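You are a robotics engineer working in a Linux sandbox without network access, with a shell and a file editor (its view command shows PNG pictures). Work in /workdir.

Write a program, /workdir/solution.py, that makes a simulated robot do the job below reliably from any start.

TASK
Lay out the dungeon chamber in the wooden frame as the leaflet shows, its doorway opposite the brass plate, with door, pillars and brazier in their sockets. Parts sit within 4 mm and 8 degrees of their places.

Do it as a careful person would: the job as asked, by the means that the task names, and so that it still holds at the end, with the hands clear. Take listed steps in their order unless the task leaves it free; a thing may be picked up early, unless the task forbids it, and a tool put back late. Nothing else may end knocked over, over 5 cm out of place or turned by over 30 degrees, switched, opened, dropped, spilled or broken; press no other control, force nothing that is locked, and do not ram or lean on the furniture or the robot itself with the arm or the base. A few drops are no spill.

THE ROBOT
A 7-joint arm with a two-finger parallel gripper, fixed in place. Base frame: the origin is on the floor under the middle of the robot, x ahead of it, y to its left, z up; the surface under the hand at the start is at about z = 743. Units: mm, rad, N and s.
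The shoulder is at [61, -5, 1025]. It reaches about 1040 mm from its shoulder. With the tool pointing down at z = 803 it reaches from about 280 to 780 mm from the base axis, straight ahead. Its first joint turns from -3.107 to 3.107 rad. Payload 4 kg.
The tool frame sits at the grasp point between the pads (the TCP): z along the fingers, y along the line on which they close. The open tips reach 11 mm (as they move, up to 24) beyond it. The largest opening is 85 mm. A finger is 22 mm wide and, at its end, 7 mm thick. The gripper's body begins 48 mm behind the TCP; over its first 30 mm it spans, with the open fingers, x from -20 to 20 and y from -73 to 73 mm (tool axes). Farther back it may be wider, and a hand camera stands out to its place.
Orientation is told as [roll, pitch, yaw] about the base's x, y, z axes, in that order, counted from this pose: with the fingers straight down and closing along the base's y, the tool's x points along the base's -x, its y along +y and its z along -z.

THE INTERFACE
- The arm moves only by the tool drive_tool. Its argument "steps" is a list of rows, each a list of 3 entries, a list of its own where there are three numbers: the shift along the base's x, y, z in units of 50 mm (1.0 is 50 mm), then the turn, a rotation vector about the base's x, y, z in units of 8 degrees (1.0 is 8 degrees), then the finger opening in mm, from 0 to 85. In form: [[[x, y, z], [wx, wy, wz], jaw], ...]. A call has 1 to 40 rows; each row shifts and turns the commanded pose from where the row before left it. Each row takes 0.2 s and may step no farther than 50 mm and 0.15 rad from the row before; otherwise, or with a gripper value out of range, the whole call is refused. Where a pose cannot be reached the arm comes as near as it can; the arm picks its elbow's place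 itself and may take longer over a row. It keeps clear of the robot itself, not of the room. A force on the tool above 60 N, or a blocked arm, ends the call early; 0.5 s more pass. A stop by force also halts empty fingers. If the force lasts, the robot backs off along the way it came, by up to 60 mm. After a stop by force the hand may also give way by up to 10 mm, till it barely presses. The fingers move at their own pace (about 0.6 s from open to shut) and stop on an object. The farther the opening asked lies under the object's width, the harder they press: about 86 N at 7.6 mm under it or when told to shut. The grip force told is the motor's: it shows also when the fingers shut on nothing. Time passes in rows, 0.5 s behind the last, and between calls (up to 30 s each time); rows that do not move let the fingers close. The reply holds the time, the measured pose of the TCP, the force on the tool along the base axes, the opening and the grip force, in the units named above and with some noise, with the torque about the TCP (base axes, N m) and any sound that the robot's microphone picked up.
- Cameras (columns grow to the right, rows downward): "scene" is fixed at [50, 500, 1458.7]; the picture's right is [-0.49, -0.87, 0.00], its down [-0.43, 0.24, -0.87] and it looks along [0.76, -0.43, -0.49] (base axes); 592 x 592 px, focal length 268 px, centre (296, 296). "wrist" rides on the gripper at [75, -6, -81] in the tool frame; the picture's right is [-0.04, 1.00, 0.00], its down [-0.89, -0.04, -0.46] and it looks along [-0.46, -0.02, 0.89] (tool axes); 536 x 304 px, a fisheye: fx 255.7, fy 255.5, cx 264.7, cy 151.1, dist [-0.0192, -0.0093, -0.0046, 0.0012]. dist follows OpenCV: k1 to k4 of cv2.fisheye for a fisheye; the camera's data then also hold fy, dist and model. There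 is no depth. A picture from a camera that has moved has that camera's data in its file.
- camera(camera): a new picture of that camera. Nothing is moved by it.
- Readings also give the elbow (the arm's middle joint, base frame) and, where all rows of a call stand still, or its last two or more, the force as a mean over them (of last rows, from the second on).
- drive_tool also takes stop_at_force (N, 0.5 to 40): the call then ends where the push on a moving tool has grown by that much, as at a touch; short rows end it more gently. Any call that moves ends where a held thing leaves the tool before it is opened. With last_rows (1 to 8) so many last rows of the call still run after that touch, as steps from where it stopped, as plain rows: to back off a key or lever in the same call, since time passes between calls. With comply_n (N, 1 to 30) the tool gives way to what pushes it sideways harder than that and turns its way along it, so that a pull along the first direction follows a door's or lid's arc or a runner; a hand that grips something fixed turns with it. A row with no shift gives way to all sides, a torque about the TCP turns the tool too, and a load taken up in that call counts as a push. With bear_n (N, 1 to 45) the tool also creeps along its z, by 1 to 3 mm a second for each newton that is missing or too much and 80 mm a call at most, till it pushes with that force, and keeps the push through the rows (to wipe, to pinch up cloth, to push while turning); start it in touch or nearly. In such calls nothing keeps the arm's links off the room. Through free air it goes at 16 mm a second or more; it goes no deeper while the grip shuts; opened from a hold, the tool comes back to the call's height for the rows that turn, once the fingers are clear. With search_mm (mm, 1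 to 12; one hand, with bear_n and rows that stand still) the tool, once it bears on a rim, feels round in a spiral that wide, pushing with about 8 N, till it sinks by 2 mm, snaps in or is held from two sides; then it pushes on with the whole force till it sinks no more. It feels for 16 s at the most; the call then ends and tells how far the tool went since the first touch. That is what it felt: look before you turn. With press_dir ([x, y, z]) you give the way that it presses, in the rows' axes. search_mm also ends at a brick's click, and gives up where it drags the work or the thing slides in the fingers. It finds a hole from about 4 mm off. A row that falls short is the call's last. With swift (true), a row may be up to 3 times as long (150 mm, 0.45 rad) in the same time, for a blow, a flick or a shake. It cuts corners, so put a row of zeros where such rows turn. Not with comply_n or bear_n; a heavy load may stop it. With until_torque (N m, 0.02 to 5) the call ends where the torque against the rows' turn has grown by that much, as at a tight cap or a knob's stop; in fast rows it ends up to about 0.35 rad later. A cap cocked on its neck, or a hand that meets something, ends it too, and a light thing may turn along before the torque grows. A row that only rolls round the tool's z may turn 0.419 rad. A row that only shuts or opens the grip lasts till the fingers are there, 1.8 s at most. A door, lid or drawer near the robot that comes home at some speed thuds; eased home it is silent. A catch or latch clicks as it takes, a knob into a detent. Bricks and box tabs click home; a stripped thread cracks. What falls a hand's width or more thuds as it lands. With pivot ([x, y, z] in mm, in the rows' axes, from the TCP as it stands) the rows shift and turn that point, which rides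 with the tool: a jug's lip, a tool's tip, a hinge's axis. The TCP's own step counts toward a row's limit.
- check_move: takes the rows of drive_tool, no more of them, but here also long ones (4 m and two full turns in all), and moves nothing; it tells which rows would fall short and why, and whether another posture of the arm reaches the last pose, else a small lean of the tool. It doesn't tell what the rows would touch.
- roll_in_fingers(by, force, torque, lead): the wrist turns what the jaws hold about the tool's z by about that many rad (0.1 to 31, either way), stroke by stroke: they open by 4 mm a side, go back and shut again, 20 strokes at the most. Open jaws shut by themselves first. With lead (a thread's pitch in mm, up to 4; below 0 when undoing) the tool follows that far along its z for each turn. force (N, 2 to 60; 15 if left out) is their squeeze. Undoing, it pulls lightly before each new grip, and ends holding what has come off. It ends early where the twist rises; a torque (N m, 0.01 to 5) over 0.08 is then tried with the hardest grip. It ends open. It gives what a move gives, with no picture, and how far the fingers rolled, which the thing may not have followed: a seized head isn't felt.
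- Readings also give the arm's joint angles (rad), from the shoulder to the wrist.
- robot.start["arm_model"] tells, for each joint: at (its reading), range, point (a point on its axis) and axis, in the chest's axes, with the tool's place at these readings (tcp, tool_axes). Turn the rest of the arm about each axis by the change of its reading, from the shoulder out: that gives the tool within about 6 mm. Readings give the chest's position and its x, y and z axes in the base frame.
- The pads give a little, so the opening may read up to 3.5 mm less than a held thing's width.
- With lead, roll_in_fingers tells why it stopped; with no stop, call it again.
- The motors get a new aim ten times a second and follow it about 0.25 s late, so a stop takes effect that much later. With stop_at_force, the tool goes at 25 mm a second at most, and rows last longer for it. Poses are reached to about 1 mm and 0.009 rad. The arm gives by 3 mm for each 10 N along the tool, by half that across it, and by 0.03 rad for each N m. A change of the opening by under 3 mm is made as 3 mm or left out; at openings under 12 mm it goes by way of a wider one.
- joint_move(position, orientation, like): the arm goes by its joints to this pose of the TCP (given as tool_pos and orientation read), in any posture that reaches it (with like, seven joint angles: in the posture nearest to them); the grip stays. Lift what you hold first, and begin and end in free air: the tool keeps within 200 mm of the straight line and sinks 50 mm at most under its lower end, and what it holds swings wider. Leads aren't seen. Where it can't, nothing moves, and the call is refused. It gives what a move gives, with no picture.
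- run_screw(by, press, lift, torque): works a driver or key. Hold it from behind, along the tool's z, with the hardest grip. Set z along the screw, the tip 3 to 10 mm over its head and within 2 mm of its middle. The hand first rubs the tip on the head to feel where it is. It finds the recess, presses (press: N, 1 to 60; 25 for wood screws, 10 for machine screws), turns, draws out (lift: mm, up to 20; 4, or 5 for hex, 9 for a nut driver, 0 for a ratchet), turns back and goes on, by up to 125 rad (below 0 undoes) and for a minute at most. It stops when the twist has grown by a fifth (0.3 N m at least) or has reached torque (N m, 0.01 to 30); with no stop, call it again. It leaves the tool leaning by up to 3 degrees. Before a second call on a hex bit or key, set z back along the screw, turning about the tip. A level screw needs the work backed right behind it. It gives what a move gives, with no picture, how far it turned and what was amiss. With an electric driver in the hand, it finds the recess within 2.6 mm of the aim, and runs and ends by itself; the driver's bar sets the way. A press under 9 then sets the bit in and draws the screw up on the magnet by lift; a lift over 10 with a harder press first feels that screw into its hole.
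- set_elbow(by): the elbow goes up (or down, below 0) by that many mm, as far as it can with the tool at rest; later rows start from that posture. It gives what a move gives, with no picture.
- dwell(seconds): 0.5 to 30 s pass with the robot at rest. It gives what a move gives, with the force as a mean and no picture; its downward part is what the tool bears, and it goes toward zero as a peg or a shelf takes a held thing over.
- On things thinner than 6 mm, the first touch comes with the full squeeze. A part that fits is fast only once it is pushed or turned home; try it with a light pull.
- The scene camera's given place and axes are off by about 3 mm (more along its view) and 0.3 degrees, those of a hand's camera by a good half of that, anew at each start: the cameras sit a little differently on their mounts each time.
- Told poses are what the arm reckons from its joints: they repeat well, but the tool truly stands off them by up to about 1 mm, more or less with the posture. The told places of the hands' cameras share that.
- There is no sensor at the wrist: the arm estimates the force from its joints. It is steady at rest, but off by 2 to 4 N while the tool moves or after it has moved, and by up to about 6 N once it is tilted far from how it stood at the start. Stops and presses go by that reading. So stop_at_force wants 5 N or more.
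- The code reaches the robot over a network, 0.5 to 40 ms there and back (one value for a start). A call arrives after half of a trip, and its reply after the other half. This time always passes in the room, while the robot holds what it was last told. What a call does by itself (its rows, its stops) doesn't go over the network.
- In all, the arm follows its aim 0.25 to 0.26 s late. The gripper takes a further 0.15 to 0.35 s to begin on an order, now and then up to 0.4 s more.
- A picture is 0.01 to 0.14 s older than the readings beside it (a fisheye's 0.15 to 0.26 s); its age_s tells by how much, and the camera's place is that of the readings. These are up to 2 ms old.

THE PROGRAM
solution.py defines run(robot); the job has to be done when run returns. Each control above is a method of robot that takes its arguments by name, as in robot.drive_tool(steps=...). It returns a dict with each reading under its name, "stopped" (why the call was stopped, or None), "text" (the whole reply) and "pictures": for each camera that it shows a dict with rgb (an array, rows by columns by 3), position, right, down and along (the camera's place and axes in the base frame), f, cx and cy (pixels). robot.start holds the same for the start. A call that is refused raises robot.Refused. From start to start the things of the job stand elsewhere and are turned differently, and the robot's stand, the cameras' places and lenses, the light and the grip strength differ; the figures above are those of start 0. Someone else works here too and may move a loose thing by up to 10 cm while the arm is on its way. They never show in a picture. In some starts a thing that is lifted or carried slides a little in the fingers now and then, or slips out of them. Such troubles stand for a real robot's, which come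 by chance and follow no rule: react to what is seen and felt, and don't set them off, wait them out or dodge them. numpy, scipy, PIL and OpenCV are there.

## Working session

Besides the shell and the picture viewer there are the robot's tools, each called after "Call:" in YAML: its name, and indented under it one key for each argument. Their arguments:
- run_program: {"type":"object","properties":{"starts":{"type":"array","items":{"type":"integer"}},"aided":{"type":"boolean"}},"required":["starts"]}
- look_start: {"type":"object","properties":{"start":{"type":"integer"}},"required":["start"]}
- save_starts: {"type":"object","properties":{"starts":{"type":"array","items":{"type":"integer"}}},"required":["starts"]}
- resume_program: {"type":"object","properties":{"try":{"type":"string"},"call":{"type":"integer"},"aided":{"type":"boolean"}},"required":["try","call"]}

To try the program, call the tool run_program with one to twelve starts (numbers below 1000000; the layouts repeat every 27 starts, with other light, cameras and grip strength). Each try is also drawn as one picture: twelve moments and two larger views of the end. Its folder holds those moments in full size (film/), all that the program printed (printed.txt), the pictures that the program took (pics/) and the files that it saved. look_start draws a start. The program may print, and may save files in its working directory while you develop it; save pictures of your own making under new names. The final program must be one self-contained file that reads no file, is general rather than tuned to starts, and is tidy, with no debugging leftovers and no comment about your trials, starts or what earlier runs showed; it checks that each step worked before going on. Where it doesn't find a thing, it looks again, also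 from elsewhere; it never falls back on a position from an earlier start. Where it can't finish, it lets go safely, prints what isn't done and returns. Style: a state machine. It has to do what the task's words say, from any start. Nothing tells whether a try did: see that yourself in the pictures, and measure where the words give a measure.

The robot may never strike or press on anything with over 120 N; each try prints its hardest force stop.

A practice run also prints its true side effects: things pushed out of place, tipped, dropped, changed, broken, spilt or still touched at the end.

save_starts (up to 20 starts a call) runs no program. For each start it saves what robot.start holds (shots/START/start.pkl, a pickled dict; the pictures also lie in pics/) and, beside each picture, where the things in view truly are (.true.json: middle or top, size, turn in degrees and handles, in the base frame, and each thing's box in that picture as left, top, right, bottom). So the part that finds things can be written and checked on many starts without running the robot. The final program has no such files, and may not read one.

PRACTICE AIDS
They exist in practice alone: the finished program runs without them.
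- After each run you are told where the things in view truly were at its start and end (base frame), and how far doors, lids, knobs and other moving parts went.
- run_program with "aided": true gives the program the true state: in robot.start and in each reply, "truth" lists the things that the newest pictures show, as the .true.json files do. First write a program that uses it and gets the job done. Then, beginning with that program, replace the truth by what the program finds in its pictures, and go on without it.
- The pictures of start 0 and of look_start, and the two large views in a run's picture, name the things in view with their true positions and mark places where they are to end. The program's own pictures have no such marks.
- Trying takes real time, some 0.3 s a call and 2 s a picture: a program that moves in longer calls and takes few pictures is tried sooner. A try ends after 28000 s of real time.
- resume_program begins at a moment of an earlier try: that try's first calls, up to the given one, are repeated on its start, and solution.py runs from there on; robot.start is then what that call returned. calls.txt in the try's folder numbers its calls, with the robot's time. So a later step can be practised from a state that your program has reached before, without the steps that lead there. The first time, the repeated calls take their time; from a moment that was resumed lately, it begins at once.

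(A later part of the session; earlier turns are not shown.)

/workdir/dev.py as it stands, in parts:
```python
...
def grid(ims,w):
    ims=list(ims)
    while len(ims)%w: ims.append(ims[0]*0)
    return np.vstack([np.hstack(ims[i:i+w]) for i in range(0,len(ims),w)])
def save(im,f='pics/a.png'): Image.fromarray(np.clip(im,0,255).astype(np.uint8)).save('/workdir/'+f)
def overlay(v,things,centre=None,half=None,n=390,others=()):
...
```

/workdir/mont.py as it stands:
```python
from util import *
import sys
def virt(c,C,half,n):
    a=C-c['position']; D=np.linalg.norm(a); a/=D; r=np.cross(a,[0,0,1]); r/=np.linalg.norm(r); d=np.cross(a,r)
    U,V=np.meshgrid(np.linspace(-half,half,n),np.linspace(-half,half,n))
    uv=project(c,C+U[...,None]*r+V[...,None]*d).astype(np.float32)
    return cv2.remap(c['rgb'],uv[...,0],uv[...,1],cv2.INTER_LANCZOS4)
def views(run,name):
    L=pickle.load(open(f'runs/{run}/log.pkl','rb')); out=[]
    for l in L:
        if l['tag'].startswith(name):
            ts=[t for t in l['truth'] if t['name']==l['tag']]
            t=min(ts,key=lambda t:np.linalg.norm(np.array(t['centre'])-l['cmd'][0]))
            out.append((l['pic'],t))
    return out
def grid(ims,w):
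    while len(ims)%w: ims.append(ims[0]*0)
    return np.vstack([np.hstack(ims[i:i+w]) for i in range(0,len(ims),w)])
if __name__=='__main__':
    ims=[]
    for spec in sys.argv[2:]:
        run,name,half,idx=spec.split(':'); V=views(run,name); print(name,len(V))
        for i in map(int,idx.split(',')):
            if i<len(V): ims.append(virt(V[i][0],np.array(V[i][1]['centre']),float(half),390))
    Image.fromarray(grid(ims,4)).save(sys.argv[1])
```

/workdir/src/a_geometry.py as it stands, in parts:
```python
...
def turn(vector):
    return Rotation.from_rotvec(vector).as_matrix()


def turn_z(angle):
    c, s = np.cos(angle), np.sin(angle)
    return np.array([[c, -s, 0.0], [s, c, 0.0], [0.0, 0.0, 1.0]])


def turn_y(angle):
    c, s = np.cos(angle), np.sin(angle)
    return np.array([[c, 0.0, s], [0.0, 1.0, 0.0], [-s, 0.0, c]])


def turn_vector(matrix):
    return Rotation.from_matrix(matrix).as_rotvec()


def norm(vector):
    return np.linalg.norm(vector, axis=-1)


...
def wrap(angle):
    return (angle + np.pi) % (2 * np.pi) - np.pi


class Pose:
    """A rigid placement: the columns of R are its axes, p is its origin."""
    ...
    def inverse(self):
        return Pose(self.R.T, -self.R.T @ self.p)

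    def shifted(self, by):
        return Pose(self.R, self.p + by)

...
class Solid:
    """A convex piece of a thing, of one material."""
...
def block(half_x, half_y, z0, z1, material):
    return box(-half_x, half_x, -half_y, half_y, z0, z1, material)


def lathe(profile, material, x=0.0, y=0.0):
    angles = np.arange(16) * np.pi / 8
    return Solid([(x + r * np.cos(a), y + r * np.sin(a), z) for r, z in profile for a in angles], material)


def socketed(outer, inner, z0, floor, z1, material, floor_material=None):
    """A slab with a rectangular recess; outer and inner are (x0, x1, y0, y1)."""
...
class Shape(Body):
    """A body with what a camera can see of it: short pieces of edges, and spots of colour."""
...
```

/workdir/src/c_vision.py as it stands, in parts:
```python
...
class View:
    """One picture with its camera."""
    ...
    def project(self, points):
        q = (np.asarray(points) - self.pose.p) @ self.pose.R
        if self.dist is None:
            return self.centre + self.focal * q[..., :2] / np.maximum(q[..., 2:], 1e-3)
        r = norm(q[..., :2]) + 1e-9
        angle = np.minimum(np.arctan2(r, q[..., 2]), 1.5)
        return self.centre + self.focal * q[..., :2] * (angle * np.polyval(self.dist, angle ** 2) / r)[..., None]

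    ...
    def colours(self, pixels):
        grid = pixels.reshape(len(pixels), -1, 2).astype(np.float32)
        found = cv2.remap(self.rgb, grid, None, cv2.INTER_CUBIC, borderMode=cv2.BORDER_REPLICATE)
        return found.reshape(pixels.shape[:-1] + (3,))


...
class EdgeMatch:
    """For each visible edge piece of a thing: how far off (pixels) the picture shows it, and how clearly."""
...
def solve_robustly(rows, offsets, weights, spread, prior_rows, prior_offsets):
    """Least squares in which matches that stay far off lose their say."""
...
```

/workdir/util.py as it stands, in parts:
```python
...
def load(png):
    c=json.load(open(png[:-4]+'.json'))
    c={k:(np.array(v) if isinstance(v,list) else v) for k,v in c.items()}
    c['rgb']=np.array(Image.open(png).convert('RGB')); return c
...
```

View /workdir/pics/a.png

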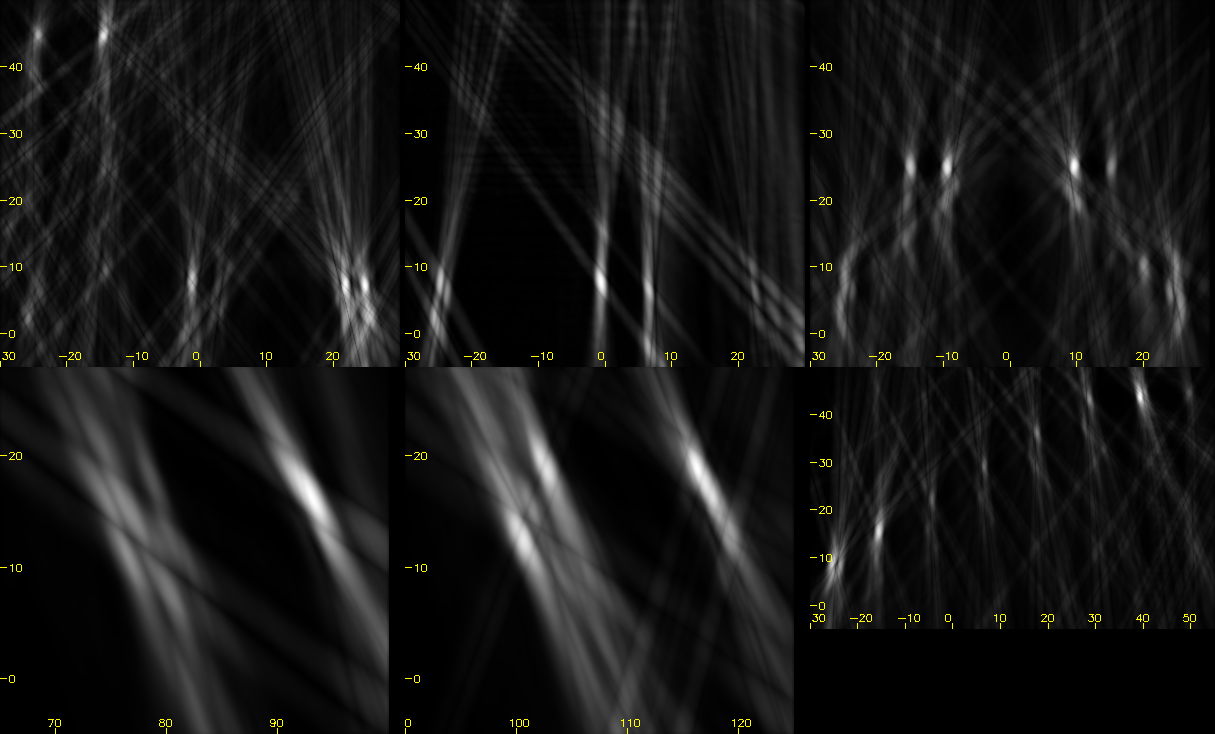

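```bash
cd /workdir; cat > dims.py <<'E'
import dev
from dev import *
from scipy.spatial import cKDTree
P0=dict(g=.2,base=7,floor=8.2,fg=.6,wo=.6,wi=10.4,wh=45,dw=25.2,sk=9.6,skx=12.5,sky=12.5,skz=3,dx=22.6,dy0=6.6,dy1=22.8,plx=30,ply=20,plz=10.5,bx=22,by=15,bz=25.6,bs=9.6,bsz=21,
 s0=-15.7,sw=17,sh=43.3,sh0=15.4,wx=5,wr=16,wri=11.5,wz=26,wwz=22,fo=16.6,fi=.6,fz=19,ff=11,px=35,py0=3.5,py1=14,
 pb=9,pbz=8,pr=7,pc=9,pcz=48,ph=56,db=22,dby=7.5,dbz=3,dr=22,dt=5,dh=58,di=16,dp=.3,zb=9,zbz=10,zr=11.5,z1=19,z2=30,zs=7,zs1=13,fr=10,fr2=4.5,fz2=38,b0=-6,b1=16,bl=20,bt=.5)
def prism(outline,y,mat): return Solid([(x,s*y,z) for x,z in outline for s in (1,-1)],mat)
def build(P,kinds):
    p=type('P',(),P); A,B=50,25
    def floor(hx,hy,gap=None):
        o=(-hx+p.g,hx-p.g,-hy+p.g,hy-p.g); f=(-hx+p.fg,hx-p.fg,-hy+p.fg,hy-p.fg)
        if gap is None: return [box(*o,0,p.floor,'base')]
        return socketed(o,gap,0,p.skz,p.floor,'base')
    def wall(*a): return box(*a,p.floor,p.wh,'stone')
    def joints(hx,hy,keep):
        J=[((x,y+2,p.floor),(x,y+23,p.floor)) for x in range(-hx+25,hx,25) for y in range(-hy,hy,25)]+[((x+2,y,p.floor),(x+23,y,p.floor)) for y in range(-hy+25,hy,25) for x in range(-hx,hx,25)]
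        return [j for j in J if keep(*np.mean(j,0)[:2])]
    def banner(m):
        return Shape(floor(B,A,(m*p.skx-p.sk,m*p.skx+p.sk,-p.sky-p.sk,-p.sky+p.sk))+[wall(-m*(B-p.wo),-m*(B-p.wi),-A+p.wo,A-p.wo),wall(-m*(B-p.wi),m*(B-p.wo),A-p.wi,A-p.wo),
          box(m*p.b0,m*p.b1,A-p.wi-p.bt,A-p.wo-.3,p.bl,p.wh+.3,'red')],joints=joints(B,A,lambda x,y:np.hypot(x-m*12.5,y+12.5)>13))
    arch=lambda r,z0:[(r,z0),(-r,z0)]+[(r*np.cos(a),p.dh-22+r*np.sin(a)) for a in np.linspace(0,np.pi,9)]
    F={'red':lambda:banner(1),'blue':lambda:banner(-1),
    'doorway':lambda:Shape(floor(A,B,(-p.dx,p.dx,p.dy0,p.dy1))+[wall(m*p.dw,m*(A-p.wo),B-p.wi,B-p.wo) for m in (1,-1)],joints=joints(A,B,lambda x,y:y<0 or abs(x)>25)),
    'dais':lambda:Shape(floor(A,B)+[block(p.plx,p.ply,p.floor,p.plz,'sand')]+socketed((-p.bx,p.bx,-p.by,p.by),(-p.bs,p.bs,-p.bs,p.bs),p.plz,p.bsz,p.bz,'sand'),joints=joints(A,B,lambda x,y:abs(x)>25)),
    'well':lambda:Shape(floor(A,B)+[wall(-A+p.wo,-A+p.wi,-B+p.wo,B-p.wo),lathe([(p.wr,p.floor),(p.wr,p.wz)],'sand',p.wx),lathe([(p.wri,p.floor),(p.wri,p.wz+.3)],'water',p.wx)],joints=joints(A,B,lambda x,y:True)),
    'stair':lambda:Shape(floor(A,B)+[wall(A-p.wo,A-p.wi,-B+p.wo,B-p.wo)]+[box(p.s0+(A-p.wi-p.s0)*i/5,p.s0+(A-p.wi-p.s0)*(i+1)/5,-p.sw,p.sw,p.floor,p.sh0+(p.sh-p.sh0)*i/4,'sand') for i in range(5)],joints=joints(A,B,lambda x,y:x<0)),
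    'frame':lambda:Shape(socketed((-100-p.fo,100+p.fo,-75-p.fo,75+p.fo),(-100-p.fi,100+p.fi,-75-p.fi,75+p.fi),0,p.ff,p.fz,'wood','mat')+[box(-p.px,p.px,-75-p.py0,-75-p.py1,p.fz-3,p.fz+.3,'brass')],10),
    'pillar':lambda:Shape([block(p.pb,p.pb,0,p.pbz,'sand'),block(p.pc,p.pc,p.pcz,p.ph,'sand'),lathe([(p.pr,p.pbz),(p.pr,p.pcz)],'sand')]),
    'door':lambda:Shape([block(p.db,p.dby,0,p.dbz,'sand'),prism(arch(p.dr,p.dbz),p.dt,'sand'),prism(arch(p.di,p.dbz),p.dt+p.dp,'plank')]),
    'brazier':lambda:Shape([block(p.zb,p.zb,0,p.zbz,'base'),lathe([(p.zs,p.zbz),(p.zs,p.zs1)],'brass'),lathe([(p.zs,p.zs1),(p.zr,p.z1),(p.zr,p.z2)],'brass'),lathe([(p.fr,p.z2),(p.fr2,p.fz2),(.4,45)],'flame')])}
    return {k:F[k]() for k in kinds}
if __name__=='__main__':
  import ba,os
  P=dict(P0)
  if os.path.exists('dims.json'): P.update(json.load(open('dims.json')))
  names=[k for k in P if k not in('base','fg','wwz','dp')]
  for it in range(2):
    S=build(P,SHAPES); SHAPES.update(S)
    D={r:ba.ba(r) for r in ('005_start7','005_start8')}
    dP={k:np.zeros((len(S[k].points),3,len(names))) for k in S}
    key=lambda s:np.c_[s.points,np.abs(s.spans),s.side_a+s.side_b]
    dep={} if it==0 else dep
    for j,nm in enumerate(names):
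        Q=dict(P);Q[nm]+=.01; S2=build(Q,dep.get(nm,S)); dep[nm]=[]
        for k in S2:
            d,i=cKDTree(key(S2[k])).query(key(S[k])); dP[k][:,:,j]=(S2[k].points[i]-S[k].points)*100*(d<.1)[:,None]
            if d.max()>1e-6: dep[nm].append(k)
    A=[];b=[];w=[]
    for ri,(T,V,H,own) in enumerate(D.values()):
        for v,h in zip(V,H):
            for t in T:
                if norm(t.middle-v.pose.p)>(300 if t.kind=='frame' else 230): continue
                m=EdgeMatch(v,t,[o for o in T if o is not t]+[h],3 if it==0 else 2)
                ex=np.zeros((len(m.index),4)); ex[:,2*ri]=m.gain[:,2]; ex[:,2*ri+1]=((m.points-t.pose.p)*m.gain).sum(1)/50
                A.append(np.c_[np.einsum('nk,nkj->nj',m.gain@t.pose.R*t.scale,dP[t.kind][m.index]),ex]);b.append(m.offset);w.append(m.weight)
    A=np.vstack(A);b=np.hstack(b);w=np.hstack(w)
    x=solve_robustly(A,b,w,1,np.eye(A.shape[1])*.7,np.zeros(A.shape[1])); print(x[-4:])
    for nm,d in zip(names,x): P[nm]=round(P[nm]+d,2)
  print(' '.join('%s=%.2f'%(k,P[k]) for k in names)); json.dump(P,open('dims.json','w')); pickle.dump(D,open('ba.pkl','wb'))
  T,V,H,own=D['005_start8']; ims=[]
  for i,js in [(7,(1,5)),(9,(0,8)),(10,(1,3)),(5,(1,)),(4,(3,)),(3,(0,)),(2,(0,)),(6,(1,)),(0,(1,))]:
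    vs=[v for v,o in zip(V,own) if o==i]
    for j in js: ims.append(overlay(vs[j],[T[i]]))
  save(grid(ims,4))
E
time python3 dims.py
```

```text
005_start7 mount [-0.38 -1.16  1.98] [-0.02 -0.05 -0.09] z 743.8 s 1.0417 off [0.07 0.07 0.06] res 0.4
005_start8 mount [0.79 0.39 0.49] [-0.11 -0.2   0.11] z 740.34 s 1.0355 off [0.07 0.08 0.06] res 0.4
[0.30719059 0.33523408 0.31400927 0.28745898]
005_start7 mount [-0.36 -1.48  2.14] [-0.11 -0.05 -0.08] z 744.01 s 1.0492 off [0.08 0.06 0.07] res 0.26
005_start8 mount [0.85 0.12 0.6 ] [-0.19 -0.22  0.1 ] z 740.63 s 1.0414 off [0.09 0.09 0.07] res 0.25
[0.17597016 0.11529802 0.1760273  0.10382119]
g=0.33 floor=7.78 wo=1.18 wi=10.64 wh=43.78 dw=24.37 sk=9.32 skx=12.63 sky=12.55 skz=3.33 dx=22.31 dy0=5.82 dy1=21.55 plx=29.92 ply=19.96 plz=10.56 bx=21.91 by=14.92 bz=24.72 bs=9.53 bsz=19.86 s0=-15.82 sw=15.92 sh=42.71 sh0=14.63 wx=6.00 wr=17.08 wri=11.95 wz=24.81 fo=15.92 fi=1.34 fz=18.18 ff=10.36 px=38.13 py0=3.70 py1=14.54 pb=8.91 pbz=8.88 pr=7.34 pc=8.81 pcz=46.51 ph=54.75 db=22.11 dby=7.38 dbz=3.57 dr=21.99 dt=4.59 dh=57.13 di=15.71 zb=8.95 zbz=10.17 zr=11.42 z1=20.79 z2=29.96 zs=6.81 zs1=10.80 fr=9.71 fr2=4.50 fz2=38.00 b0=-6.23 b1=16.04 bl=18.19 bt=1.29
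real	0m39.655s
user	0m44.958s
sys	0m2.059s
```

View /workdir/pics/a.png

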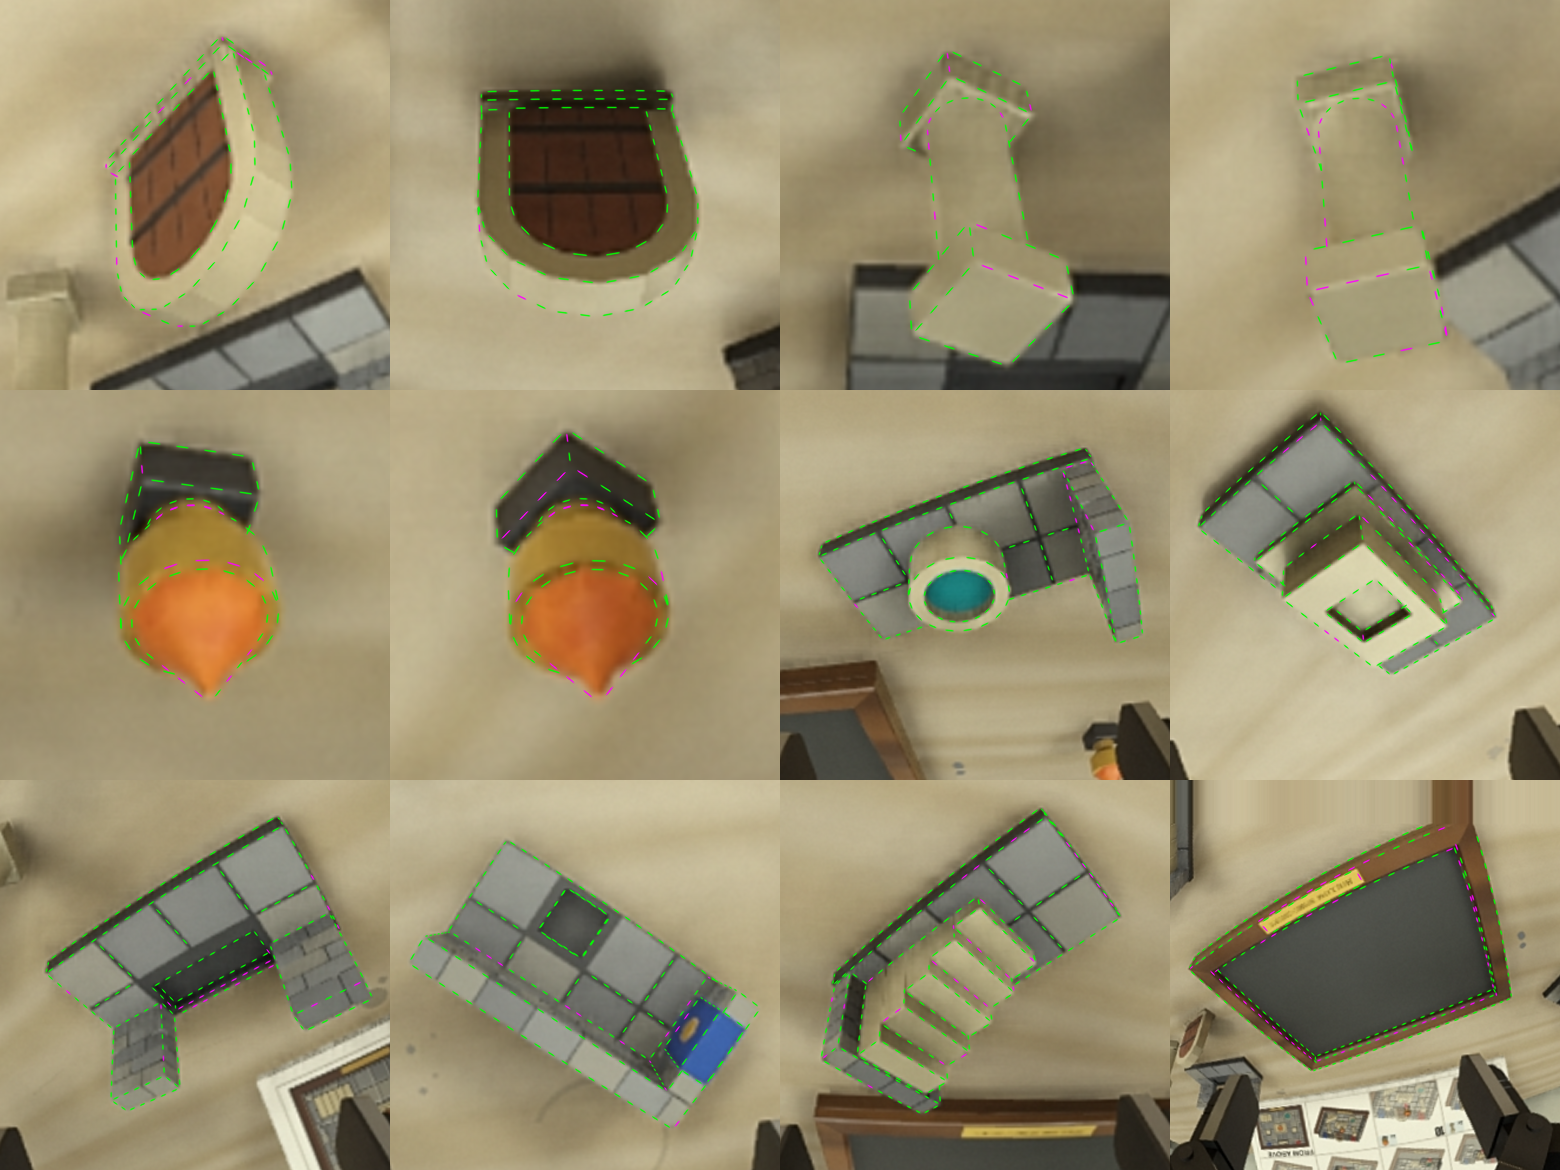

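```bash
cd /workdir; python3 - <<'E'
import json
s=open('dims.py').read()
s=s.replace("P0=dict(","P0=dict(c1=1,c2=1,c3=1,c4=1,c5=1,cell=12.9,")
s=s.replace("""[box(*o,0,p.floor,'base')]
        return socketed(o,gap,0,p.skz,p.floor,'base')""","""[box(*o,p.c1,p.floor,'base')]
        x0,x1,y0,y1=o
        if hx>hy:
            c=(-12.5-p.cell,12.5+p.cell,12.5-p.cell,y1); rest=[(x0,c[0],y0,y1),(c[1],x1,y0,y1),(c[0],c[1],y0,c[2])]
        else:
            m=np.sign(gap[0]); c=(*sorted((m*(12.5-p.cell),m*x1)),-12.5-p.cell,-12.5+p.cell); rest=[(x0,x1,y0,c[2]),(x0,x1,c[3],y1),(m*x0,m*(12.5-p.cell),c[2],c[3])]
        return socketed(c,gap,p.c1,p.skz,p.base,'base')+[box(*r,p.c1,p.floor,'base') for r in rest]""")
s=s.replace("p.pb,p.pb,0,","p.pb,p.pb,p.c2,").replace("p.db,p.dby,0,","p.db,p.dby,p.c3,").replace("p.zb,p.zb,0,","p.zb,p.zb,p.c4,").replace("75+p.fi),0,","75+p.fi),p.c5,")
s=s.replace("('base','fg','wwz','dp')","('wh','fg','wwz','dp','fr2','fz2')").replace("range(2):","range(4):").replace("np.eye(A.shape[1])*.7","np.eye(A.shape[1])*.4")
s=s[:s.index("  T,V,H,own=D['005_start8']")]
open('dims.py','w').write(s)
P=json.load(open('dims.json'))
for k in 'floor wh skz plz bz bsz sh sh0 wz fz ff pbz pcz ph dbz dh zbz z1 z2 zs1 bl'.split(): P[k]+=1.1
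P['base']=8;P['zs1']=12.5
json.dump(P,open('dims.json','w'))
E
time python3 dims.py | tail -4;  python3 mont.py pics/b.png 005_start8:arched:32:5,11 005_start7:arched:32:5,10
```

```text
005_start7 mount [-0.37 -1.6   2.14] [-0.15 -0.05 -0.07] z 742.92 s 1.0537 off [0.08 0.06 0.07] res 0.22
005_start8 mount [0.84 0.02 0.59] [-0.22 -0.21  0.11] z 739.52 s 1.0456 off [0.1  0.1  0.07] res 0.21
[ 0.01853676 -0.04425409  0.00650617 -0.04124549]
c1=1.25 c2=1.36 c3=1.36 c4=1.47 c5=2.12 cell=13.38 g=0.28 base=8.09 floor=9.03 wo=1.26 wi=10.75 dw=24.36 sk=9.37 skx=12.52 sky=12.59 skz=4.24 dx=22.42 dy0=6.11 dy1=21.79 plx=29.91 ply=19.96 plz=11.74 bx=21.89 by=14.91 bz=25.87 bs=9.52 bsz=21.03 s0=-15.99 sw=15.91 sh=43.79 sh0=15.75 wx=6.04 wr=17.08 wri=11.93 wz=25.95 fo=15.99 fi=2.30 fz=19.32 ff=10.62 px=38.08 py0=3.88 py1=14.61 pb=8.95 pbz=10.16 pr=7.34 pc=8.80 pcz=47.63 ph=55.84 db=22.08 dby=7.39 dbz=4.84 dr=21.99 dt=4.57 dh=58.29 di=15.70 zb=8.97 zbz=11.41 zr=11.45 z1=22.85 z2=31.18 zs=6.59 zs1=11.59 fr=9.75 b0=-6.13 b1=16.13 bl=18.10 bt=1.21
arched 12
arched 8
real	1m12.831s
user	1m26.158s
sys	0m3.985s
```

View /workdir/pics/b.png

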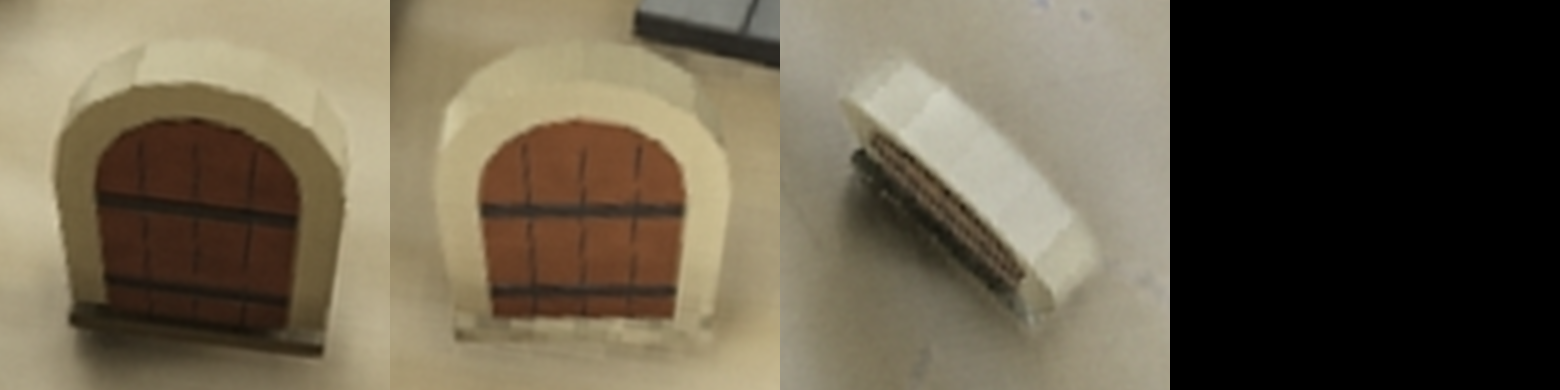

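```bash
cd /workdir; cat > src/b_shapes.py <<'E'


# ---------------------------------------------------------------- the kit
# Sizes are those of a kit with 25 mm flagstones; the kit at hand is measured against them.
# Each part has the axes that it has in the finished chamber: the brass plate lies toward -y.

LONG, SHORT = 49.7, 24.7
BEVEL = 1.3
SLAB, PAVING, WALL_TOP = 8.0, 9.0, 45.0
MAT, RIM = 12.0, 19.2
SOCKET_FLOOR, DAIS_SOCKET_FLOOR = 4.0, 21.0


def paving(x0, x1, y0, y1):
    return box(x0, x1, y0, y1, BEVEL, PAVING, "paving")


def wall(x0, x1, y0, y1):
    return box(x0, x1, y0, y1, PAVING, WALL_TOP, "wall")


def paving_joints(half_x, half_y, wanted):
    lines = [((x, y + 2), (x, y + 23)) for x in range(25 - half_x, half_x, 25) for y in range(-half_y, half_y, 25)]
    lines += [((x + 2, y), (x + 23, y)) for y in range(25 - half_y, half_y, 25) for x in range(-half_x, half_x, 25)]
    return [(a + (PAVING,), b + (PAVING,)) for a, b in lines if wanted(*np.mean([a, b], 0))]


def banner_tile(m, colour):
    cell = (*sorted((-0.7 * m, SHORT * m)), -25.7, 0.7)
    socket = (12.5 * m - 9.4, 12.5 * m + 9.4, -21.9, -3.1)
    solids = socketed(cell, socket, BEVEL, SOCKET_FLOOR, SLAB, "paving")
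    solids += [paving(-SHORT, SHORT, -LONG, -25.7), paving(-SHORT, SHORT, 0.7, LONG),
               paving(-SHORT * m, -0.7 * m, -25.7, 0.7),
               wall(-23.75 * m, -14.25 * m, -48.75, 48.75), wall(-14.25 * m, 23.75 * m, 39.25, 48.75),
               box(-6.1 * m, 16.1 * m, 38.1, 48.4, 18, WALL_TOP + 0.3, colour)]
    return Shape(solids, joints=paving_joints(25, 50, lambda x, y: np.hypot(x - 12.5 * m, y + 12.5) > 13))


def doorway_tile():
    solids = socketed((-25.7, 25.7, -0.7, SHORT), (-22.4, 22.4, 6.1, 21.9), BEVEL, SOCKET_FLOOR, SLAB, "paving")
    solids.append(paving(-25.7, 25.7, -SHORT, -0.7))
    for m in (1, -1):
        solids += [paving(25.7 * m, LONG * m, -SHORT, SHORT), wall(24.4 * m, 48.75 * m, 14.25, 23.75)]
    return Shape(solids, joints=paving_joints(50, 25, lambda x, y: y < 0 or abs(x) > 25))


def dais_tile():
    solids = [paving(-LONG, LONG, -SHORT, SHORT), block(30, 20, PAVING, 11.8, "sand")]
    solids += socketed((-21.9, 21.9, -14.9, 14.9), (-9.5, 9.5, -9.5, 9.5), 11.8, DAIS_SOCKET_FLOOR, 25.9, "sand")
    return Shape(solids, joints=paving_joints(50, 25, lambda x, y: abs(x) > 25))


def well_tile():
    solids = [paving(-LONG, LONG, -SHORT, SHORT), wall(-48.75, -39.25, -23.75, 23.75),
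              lathe([(17, PAVING), (17, 25.9)], "sand", 6), lathe([(12, PAVING), (12, 26.2)], "water", 6)]
    return Shape(solids, joints=paving_joints(50, 25, lambda x, y: True))


def stair_tile():
    solids = [paving(-LONG, LONG, -SHORT, SHORT), wall(39.25, 48.75, -23.75, 23.75)]
    solids += [box(-16 + 11.05 * i, -4.95 + 11.05 * i, -16, 16, PAVING, 15.8 + 7 * i, "sand") for i in range(5)]
    return Shape(solids, joints=paving_joints(50, 25, lambda x, y: x < 0))


def arched_door():
    def arch(radius, half_thickness, material):
        outline = [(radius, 4.9), (-radius, 4.9)]
        outline += [(radius * np.cos(a), 36.2 + radius * np.sin(a)) for a in np.linspace(0, np.pi, 9)]
        return Solid([(x, m * half_thickness, z) for x, z in outline for m in (1, -1)], material)
    return Shape([block(22, 7.4, BEVEL, 4.9, "sand"), arch(22, 4.55, "sand"), arch(15.7, 4.85, "wood")])


def pillar():
    return Shape([block(9, 9, BEVEL, 10.1, "sand"), lathe([(7.35, 10.1), (7.35, 47.7)], "sand"),
                  block(8.85, 8.85, 47.7, 55.9, "sand")])


def brazier():
    return Shape([block(9, 9, BEVEL, 11.3, "iron"), lathe([(6.5, 11.3), (11.45, 22.9), (11.45, 31.1)], "brass"),
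                  lathe([(9.75, 31.1), (4.5, 38.5), (0.4, 45)], "flame")])


def terrain_frame():
    section = [(0.8, 2), (0.8, RIM - 1.8), (2.6, RIM), (16, RIM), (16.4, 2)]
    solids = [block(100.8, 75.8, 2, MAT, "mat"), box(-38, 38, -89.6, -78.9, RIM - 1, RIM + 0.3, "brass")]
    for m in (1, -1):
        solids += [Solid([(m * (100 + d), e * (75 + d), z) for d, z in section for e in (1, -1)], "wood"),
                   Solid([(e * (100 + d), m * (75 + d), z) for d, z in section for e in (1, -1)], "wood")]
    return Shape(solids, piece=10)


SHAPES = {"frame": terrain_frame(), "red": banner_tile(1, "red"), "blue": banner_tile(-1, "blue"),
          "doorway": doorway_tile(), "dais": dais_tile(), "well": well_tile(), "stair": stair_tile(),
          "door": arched_door(), "pillar": pillar(), "brazier": brazier()}
E
cat > src/e_arm.py <<'E'


# ---------------------------------------------------------------- the arm

TOOL_DOWN = np.diag([-1.0, 1.0, -1.0])
CAMERA_OUTWARD = np.diag([1.0, -1.0, -1.0])


def hand_axes(heading, lean=0.0):
    """Tool axes with the camera on the side of the heading; with a lean above 0 the fingers point that way too."""
    return turn_z(heading) @ turn_y(-lean) @ CAMERA_OUTWARD


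def heading_and_tilt(axes):
    """Splits tool axes into a turn about the vertical and a tilt in the turned frame."""
    R = axes @ CAMERA_OUTWARD
    heading = np.arctan2(R[1, 0] - R[0, 1], R[0, 0] + R[1, 1])
    return heading, turn_vector(turn_z(-heading) @ R)


class Arm:
    """Moves the tool and keeps the last readings."""

    def __init__(self, robot):
        self.robot = robot
        start = robot.start
        model = start["arm_model"]
        chest = Pose(np.array(start["chest axes"]).T, start["chest position"])
        joints = chest(model["point"])
        self.shoulder = np.r_[joints[0, :2], joints[1, 2]]
        self.span = norm(joints[3] - joints[1]) + norm(joints[5] - joints[3]) - 10
        self.hand_length = norm(chest(model["tcp"]) - joints[5])
        self.jaw = min(85.0, start["width"])
        self.heading = 0.0
        self._note(start)
        guess = self.bearing(self.pose) + start["joint angles"][6]
        self.heading = guess + wrap(self.heading - guess)

    def _note(self, reply):
        self.reply = reply
        self.pose = Pose(Rotation.from_euler("xyz", reply["orientation"]).as_matrix() @ TOOL_DOWN, reply["tool_pos"])
        self.heading += wrap(heading_and_tilt(self.pose.R)[0] - self.heading)
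        self.width = reply["width"]
        self.force = np.array(reply["force"])
        return reply

    def wrist(self, pose):
        return pose.p - pose.R[:, 2] * self.hand_length - self.shoulder

    def bearing(self, pose):
        x, y, _ = self.wrist(pose)
        return np.arctan2(y, x)

    def twist(self, pose):
        """About where the last joint stands at this pose."""
        return wrap(heading_and_tilt(pose.R)[0] - self.bearing(pose))

    def reaches(self, pose):
        wrist = self.wrist(pose)
        return norm(wrist[:2]) > 280 and norm(wrist) < self.span

    def path(self, start, heading, goal, pace=40.0):
        """Poses from start to goal, a row apart, turning the way that the last joint allows; and the heading there."""
        tilt = heading_and_tilt(start.R)[1]
        goal_heading, goal_tilt = heading_and_tilt(goal.R)
        swing = wrap(goal_heading - heading)
        if abs(heading + swing - self.bearing(goal)) > 3.3:
            swing = self.bearing(goal) + self.twist(goal) - heading
        count = int(max(norm(goal.p - start.p) / pace, (abs(swing) + norm(goal_tilt - tilt)) / 0.14)) + 1
        poses = [Pose(turn_z(heading + swing * t) @ turn(tilt + (goal_tilt - tilt) * t) @ CAMERA_OUTWARD,
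                      start.p + (goal.p - start.p) * t) for t in np.arange(1, count + 1) / count]
        return poses, heading + swing

    def rows(self, poses):
        return [[((b.p - a.p) / 50).tolist(), (np.degrees(turn_vector(b.R @ a.R.T)) / 8).tolist(), float(self.jaw)]
                for a, b in zip([self.pose] + poses, poses)]

    def follow(self, poses, **options):
        rows = self.rows(poses)
        for first in range(0, len(rows), 40):
            if self._note(self.robot.drive_tool(steps=rows[first:first + 40], **options))["stopped"]:
                return False
        return norm(self.pose.p - poses[-1].p) < 6

    def move(self, goal, pace=40.0, **options):
        return self.follow(self.path(self.pose, self.heading, goal, pace)[0], **options)

    def set_jaw(self, opening):
        self.jaw = float(np.clip(opening, 0, 85))
        self.follow([self.pose] * 2)
E
cat src/*.py > solution.py; cat >> solution.py <<'E'
import pickle
def run(robot):
    a=Arm(robot); T=robot.start['truth']; z0=T[0]['foot_top_z'][0]; log=[]
    rs=np.random.RandomState(0)
    def err(g): return np.r_[a.pose.p-g.p,turn_vector(a.pose.R@g.R.T)*1000].round(1).tolist()
    for i in range(5):
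        g=Pose(hand_axes(rs.uniform(-2,2)),[rs.uniform(500,730),rs.uniform(0,200),z0+120])
        a.move(g); print('arr',err(g))
        for k in range(3): a.move(g); print('   ',err(g))
        g=g.shifted([0,0,-25]); a.move(g,5,stop_at_force=6); print(' dn',err(g),a.force,a.reply['stopped'])
    E=[]
    for k in range(12): a._note(robot.dwell(seconds=.5)); E.append(err(g)+list(a.force)+[a.width])
    print('noise',np.std(E,0).round(2))
    g=Pose(hand_axes(0),[420,-140,z0+120]); a.move(g)
    for w in (85,60,40,25,12,0):
        a.move(g.shifted([0,0,-85])); a.set_jaw(w)
        log.append(dict(pic=robot.camera(camera='wrist')['pictures']['wrist'],pose=(a.pose.R,a.pose.p),w=a.width))
        f=a.force
        a.move(g.shifted([0,0,-115]),2,stop_at_force=6); print(w,a.width,a.pose.p[2]-z0,f,a.force,a.reply['stopped'])
        a.follow([a.pose]*3); print('    ',a.pose.p[2]-z0,a.force)
    print(a.reply['text'])
    a.move(g)
    print(robot.check_move(steps=a.rows([g.shifted([100,0,0]),g.shifted([500,0,0]),g]))['text'])
    print(robot.check_move(steps=[[[0,0,0],[0,0,40],20]])['text'])
    pickle.dump(log,open('log.pkl','wb'))
E
```

```text
(no output)
```

Call:
run_program:
  starts: [8]
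  aided: true

```text
start 8: the program ran to its end; ended at 79 s after 71 calls; force stops 0; side effects: none; picture: runs/006_start8/film.png
truly, at the start (base frame, mm): terrain frame middle [625.0, 89.0, 750.0], turned -79.0 degrees; red banner tile middle [743.0, 336.0, 763.0], turned -40.0 degrees; blue banner tile middle [531.0, -238.0, 763.0], turned -43.0 degrees; doorway tile middle [730.0, -146.0, 763.0], turned -94.0 degrees; dais tile middle [463.0, 401.0, 753.0], turned -13.0 degrees; well tile middle [440.0, 230.0, 763.0], turned -64.0 degrees; stair tile middle [433.0, -1.0, 763.0], turned -30.0 degrees; arched door middle [627.0, -102.0, 770.0], turned -74.0 degrees; stone pillar middle [573.0, 491.0, 769.0], turned -44.0 degrees; stone pillar middle [654.0, -173.0, 769.0], turned -118.0 degrees; brazier middle [586.0, 333.0, 763.0], turned -95.0 degrees
truly, at the end (base frame, mm): terrain frame middle [625.0, 89.0, 750.0], turned -79.0 degrees; blue banner tile middle [531.0, -238.0, 763.0], turned -43.0 degrees; doorway tile middle [730.0, -146.0, 763.0], turned -94.0 degrees; dais tile middle [463.0, 401.0, 753.0], turned -13.0 degrees; well tile middle [440.0, 230.0, 763.0], turned -64.0 degrees; stair tile middle [433.0, -1.0, 763.0], turned -30.0 degrees; arched door middle [627.0, -102.0, 770.0], turned -74.0 degrees; stone pillar middle [573.0, 491.0, 769.0], turned -44.0 degrees; stone pillar middle [654.0, -173.0, 769.0], turned -118.0 degrees
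0, 1.4, 7.2, 2.6]
 dn [0.1, 0.1, -0.3, -2.7, 1.3, 1.6] [-0.9  1.3  1.8] None
arr [-0.3, -0.2, 0.2, 3.9, 1.1, 0.4]
    [-0.3, -0.3, 0.2, 1.9, 0.5, -1.6]
    [0.5, 0.5, -0.7, 1.9, 0.5, -2.6]
    [-0.1, -0.3, 0.3, 1.9, 0.5, -2.6]
 dn [-0.3, 0.5, -0.1, -1.5, -5.6, 5.4] [ 0.3 -1.4 -0.5] None
noise [0.03 0.   0.03 0.   0.   0.   0.07 0.05 0.05 0.  ]
85 85.2 10.299999999999955 [-1.6  0.   0.5] [-0.9 -0.5  1.2] stopped in row 16: the force on the tool changed by as much as was asked; the commanded pose now lies on the row's line, as far along as the tool got
     10.399999999999977 [-0.9 -0.4  1. ]
60 60.0 18.5 [-1.1  0.3 -0.3] [-1.3 -1.4  1.8] stopped in row 11: the force on the tool changed by as much as was asked; the commanded pose now lies on the row's line, as far along as the tool got
     18.5 [-1.5 -1.5  1.1]
40 40.4 21.899999999999977 [-1.3 -0.9  0.8] [-1.2 -0.2  0.2] stopped in row 9: the force on the tool changed by as much as was asked; the commanded pose now lies on the row's line, as far along as the tool got
     21.899999999999977 [-1.1 -0.7 -0.3]
25 25.2 23.5 [-0.1 -0.5 -0.5] [-1.1 -0.7  0.8] stopped in row 9: the force on the tool changed by as much as was asked; the commanded pose now lies on the row's line, as far along as the tool got
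     23.5 [-1.2 -0.3  0.4]
12 12.0 24.0 [-2.   0.1 -0.1] [-2.4 -0.8  0.6] stopped in row 9: the force on the tool changed by as much as was asked; the commanded pose now lies on the row's line, as far along as the tool got
     24.0 [-2.5 -0.9  0.2]
0 0.0 23.5 [-1.4 -0.2  0. ] [-0.1 -0.3  0.7] stopped in row 8: the force on the tool changed by as much as was asked; the commanded pose now lies on the row's line, as far along as the tool got
     23.5 [-0.5  0.1  0.2]
clock: 77.6
tool_pos: [420.0, -139.9, 763.5]
orientation: [-0.002, 0.0, 3.14]
force: [-0.5, 0.1, 0.2]
mean force: [-0.35, -0.04, 0.33]
moment: [-0.06, -0.3, 0.13]
width: 0.0
grip_force: 60.5
joint angles: [-0.091, 0.677, 0.4, 2.07, -0.541, 0.496, 0.894]
elbow: [324.0, -29.9, 1351.0]
joints allow a turn about the tool's z of: [4.538, -3.84]
chest position: [0.1, -0.0, 1024.7]
chest axes: [[1.0, 0.0, 0.0], [0.0, 1.0, 0.0], [0.0, 0.0, 1.0]]
would fall short: row 2, 3 (row 2: joint 4 at its end (1 is at the shoulder); short by 152.0 mm and 0.0 rad; another posture of the arm reaches the last pose)
would fall short: row 1 (row 1: joint 6, 7 at its end (1 is at the shoulder); short by 1.0 mm and 1.553 rad; another posture of the arm reaches the last pose)
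```

```bash
cd /workdir; head -c 2000 $(ls -d runs/*_start8 | tail -1)/printed.txt
```

```text
arr [0.5, -0.7, 0.0, -2.9, 4.5, 0.3]
    [0.4, 0.5, 1.2, 5.3, -1.0, 2.3]
    [0.1, 0.0, 0.1, -4.3, -3.9, 2.3]
    [0.0, 0.2, 0.1, -4.5, -2.9, 0.3]
 dn [-0.8, -0.1, -0.7, 1.0, 5.3, 0.3] [-0.3 -0.8  1.4] None
arr [-0.2, 0.4, 0.2, 6.9, 1.3, 0.1]
    [0.9, -0.2, 0.1, 0.9, -4.9, 0.1]
    [-0.5, -0.4, 0.3, -4.9, -0.9, 0.1]
    [0.4, 0.8, -0.1, -1.3, 6.9, 0.1]
 dn [-0.2, -0.7, -1.2, 2.5, -2.6, 0.1] [-1.5  0.1  0.3] None
arr [0.4, 0.6, 0.8, -7.7, 2.0, -6.9]
    [0.3, -0.3, 0.3, 4.4, -3.2, 1.1]
    [-0.7, 0.5, -0.6, 4.4, -3.2, 1.1]
    [-0.4, -1.4, 0.5, -2.9, 0.7, 2.1]
 dn [0.1, 0.5, -0.5, -2.4, 2.7, 2.1] [-1.7  0.   2. ] None
arr [0.3, -0.3, 0.9, 6.7, -4.5, 1.6]
    [0.2, 0.9, -0.1, -2.7, -0.9, -7.4]
    [-0.4, -0.3, -0.4, -2.7, -0.9, 1.6]
    [0.5, -0.2, 0.0, 1.4, 7.2, 2.6]
 dn [0.1, 0.1, -0.3, -2.7, 1.3, 1.6] [-0.9  1.3  1.8] None
arr [-0.3, -0.2, 0.2, 3.9, 1.1, 0.4]
    [-0.3, -0.3, 0.2, 1.9, 0.5, -1.6]
    [0.5, 0.5, -0.7, 1.9, 0.5, -2.6]
    [-0.1, -0.3, 0.3, 1.9, 0.5, -2.6]
 dn [-0.3, 0.5, -0.1, -1.5, -5.6, 5.4] [ 0.3 -1.4 -0.5] None
noise [0.03 0.   0.03 0.   0.   0.   0.07 0.05 0.05 0.  ]
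85 85.2 10.299999999999955 [-1.6  0.   0.5] [-0.9 -0.5  1.2] stopped in row 16: the force on the tool changed by as much as was asked; the commanded pose now lies on the row's line, as far along as the tool got
     10.399999999999977 [-0.9 -0.4  1. ]
60 60.0 18.5 [-1.1  0.3 -0.3] [-1.3 -1.4  1.8] stopped in row 11: the force on the tool changed by as much as was asked; the commanded pose now lies on the row's line, as far along as the tool got
     18.5 [-1.5 -1.5  1.1]
40 40.4 21.899999999999977 [-1.3 -0.9  0.8] [-1.2 -0.2  0.2] stopped in row 9: the force on the tool changed by as much as was asked; the commanded pose now lies on the row's line, as far along as the tool got
     21.899999999999977 [-1.1 -0.7 -0.3]
25 25.2 23.5 [-0.1 -0.5 -0.5] [-1.1 -0.7  0.8] stopped in row 9: the force on the tool changed by as much as was asked; the commanded pose now lies on the row's line, 
```

```bash
cd /workdir; cat > fing.py <<'E'
from dev import *
L=pickle.load(open('runs/006_start8/log.pkl','rb'))
mount=Pose(turn(np.radians([-.22,-.21,.11])),[.84,0,.6])
ims=[]
for i,x in ((0,11),(2,11),(4,11),(0,15),(2,15),(4,15)):
    l=L[i]; v=View(l['pic'],mount); T=Pose(*l['pose'])
    Y,Z=np.meshgrid(np.arange(-10,80,.2),np.arange(-60,30,.2))
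    im=(255*(v.colours(v.project(T(np.stack([Y*0+x,Y,Z],-1)))).clip(0,255)/255)**.6).astype(np.uint8).copy()
    for y in range(0,80,10):
        cv2.putText(im,str(y),(int((y+10)*5)-6,446),0,.4,(255,0,0))
        for z in range(-50,30,10): cv2.circle(im,((y+10)*5,(z+60)*5),1,(255,0,0)); cv2.putText(im,str(z),(2,(z+60)*5+3),0,.4,(255,0,0))
    ims.append(im)
save(grid(ims,3))
save(np.hstack([L[i]['pic']['rgb'] for i in (0,2,4)]),'pics/b.png')
E
python3 fing.py
```

```text
(no output)
```

View /workdir/pics/a.png

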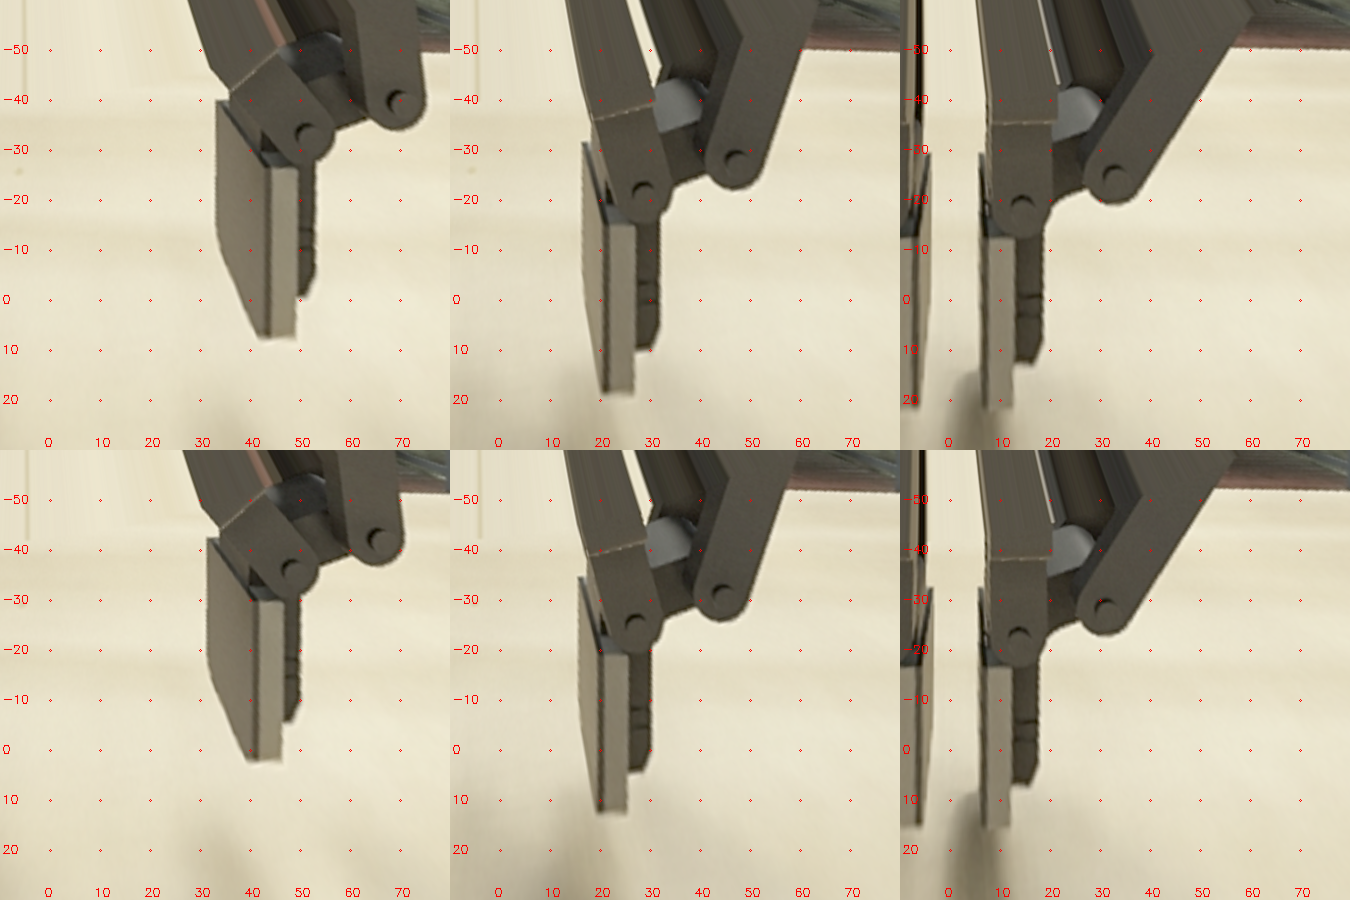

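View /workdir/pics/b.png

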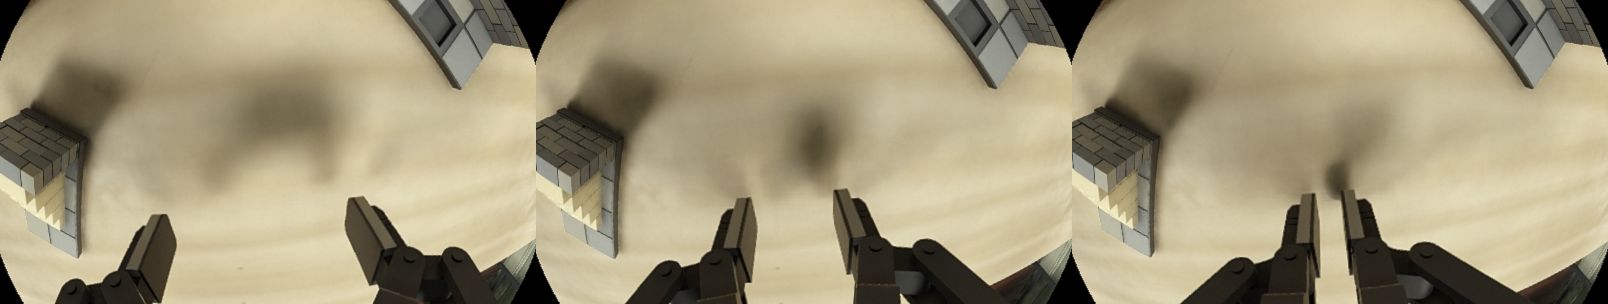

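```bash
cd /workdir; sed -i 's/return norm(wrist\[:2\]) > 280 and norm(wrist) < self.span/return norm(wrist[:2]) > 200 and 275 < norm(wrist) < self.span/' src/e_arm.py
cat src/*.py > solution.py; cat >> solution.py <<'E'
import pickle
def run(robot):
  a=Arm(robot); T=robot.start['truth']; z0=T[0]['foot_top_z'][0]; log=[]
  cam=a.pose.inverse()@View(robot.start['pictures']['wrist']).told
  def snap(tag,r=None,c='wrist'):
    r=r or robot.camera(camera='wrist')
    log.append(dict(tag=tag,pic=r['pictures'][c],pose=(a.pose.R,a.pose.p),w=a.width,truth=r['truth'])); return r
  try:
    snap('start',robot.start); snap('scene',robot.start,'scene')
    spots=[(450,400),(450,60),(450,-280),(670,-330),(690,-80),(690,200),(670,450)]
    if a.pose.p[1]<60: spots=[(x,120-y) for x,y in spots]
    for x,y in spots:
        R=hand_axes(np.arctan2(y,x-60),0.42)
        if not a.move(Pose(R,np.array([x,y,743+330])-R@cam.p)): print(a.reply['text'])
        r=snap('survey')
        L=[t for t in r['truth'] if t['name']=='leaflet']
        if L: leaf=L[0]
    f=np.array(T[0]['centre'])
    a.move(Pose(hand_axes(0,1.0),[leaf['centre'][0]-190,leaf['centre'][1],z0+270])); snap('leaf')
    for h,l in ((2.1,0.1),(-2.1,0.1),(0,0)):
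        R=hand_axes(h,l)
        if not a.move(Pose(R,f-R@(cam.p+cam.R@[0,-30,240]))): print(a.reply['text'])
        snap('frame')
    for t in sorted([t for t in T[1:] if t['name']!='leaflet'],key=lambda t:t['centre'][1]):
        c=t['centre']
        for l in np.arange(0,.7,.1):
            g=Pose(hand_axes(np.arctan2(c[1],c[0]-60)+(c[0]%3-1)*.7,l),[c[0],c[1],z0+100])
            if a.reaches(g): break
        if not a.move(g): a.move(g)
        snap(t['name'])
  finally:
    pickle.dump(log,open('log.pkl','wb'))
E
```

```text
(no output)
```

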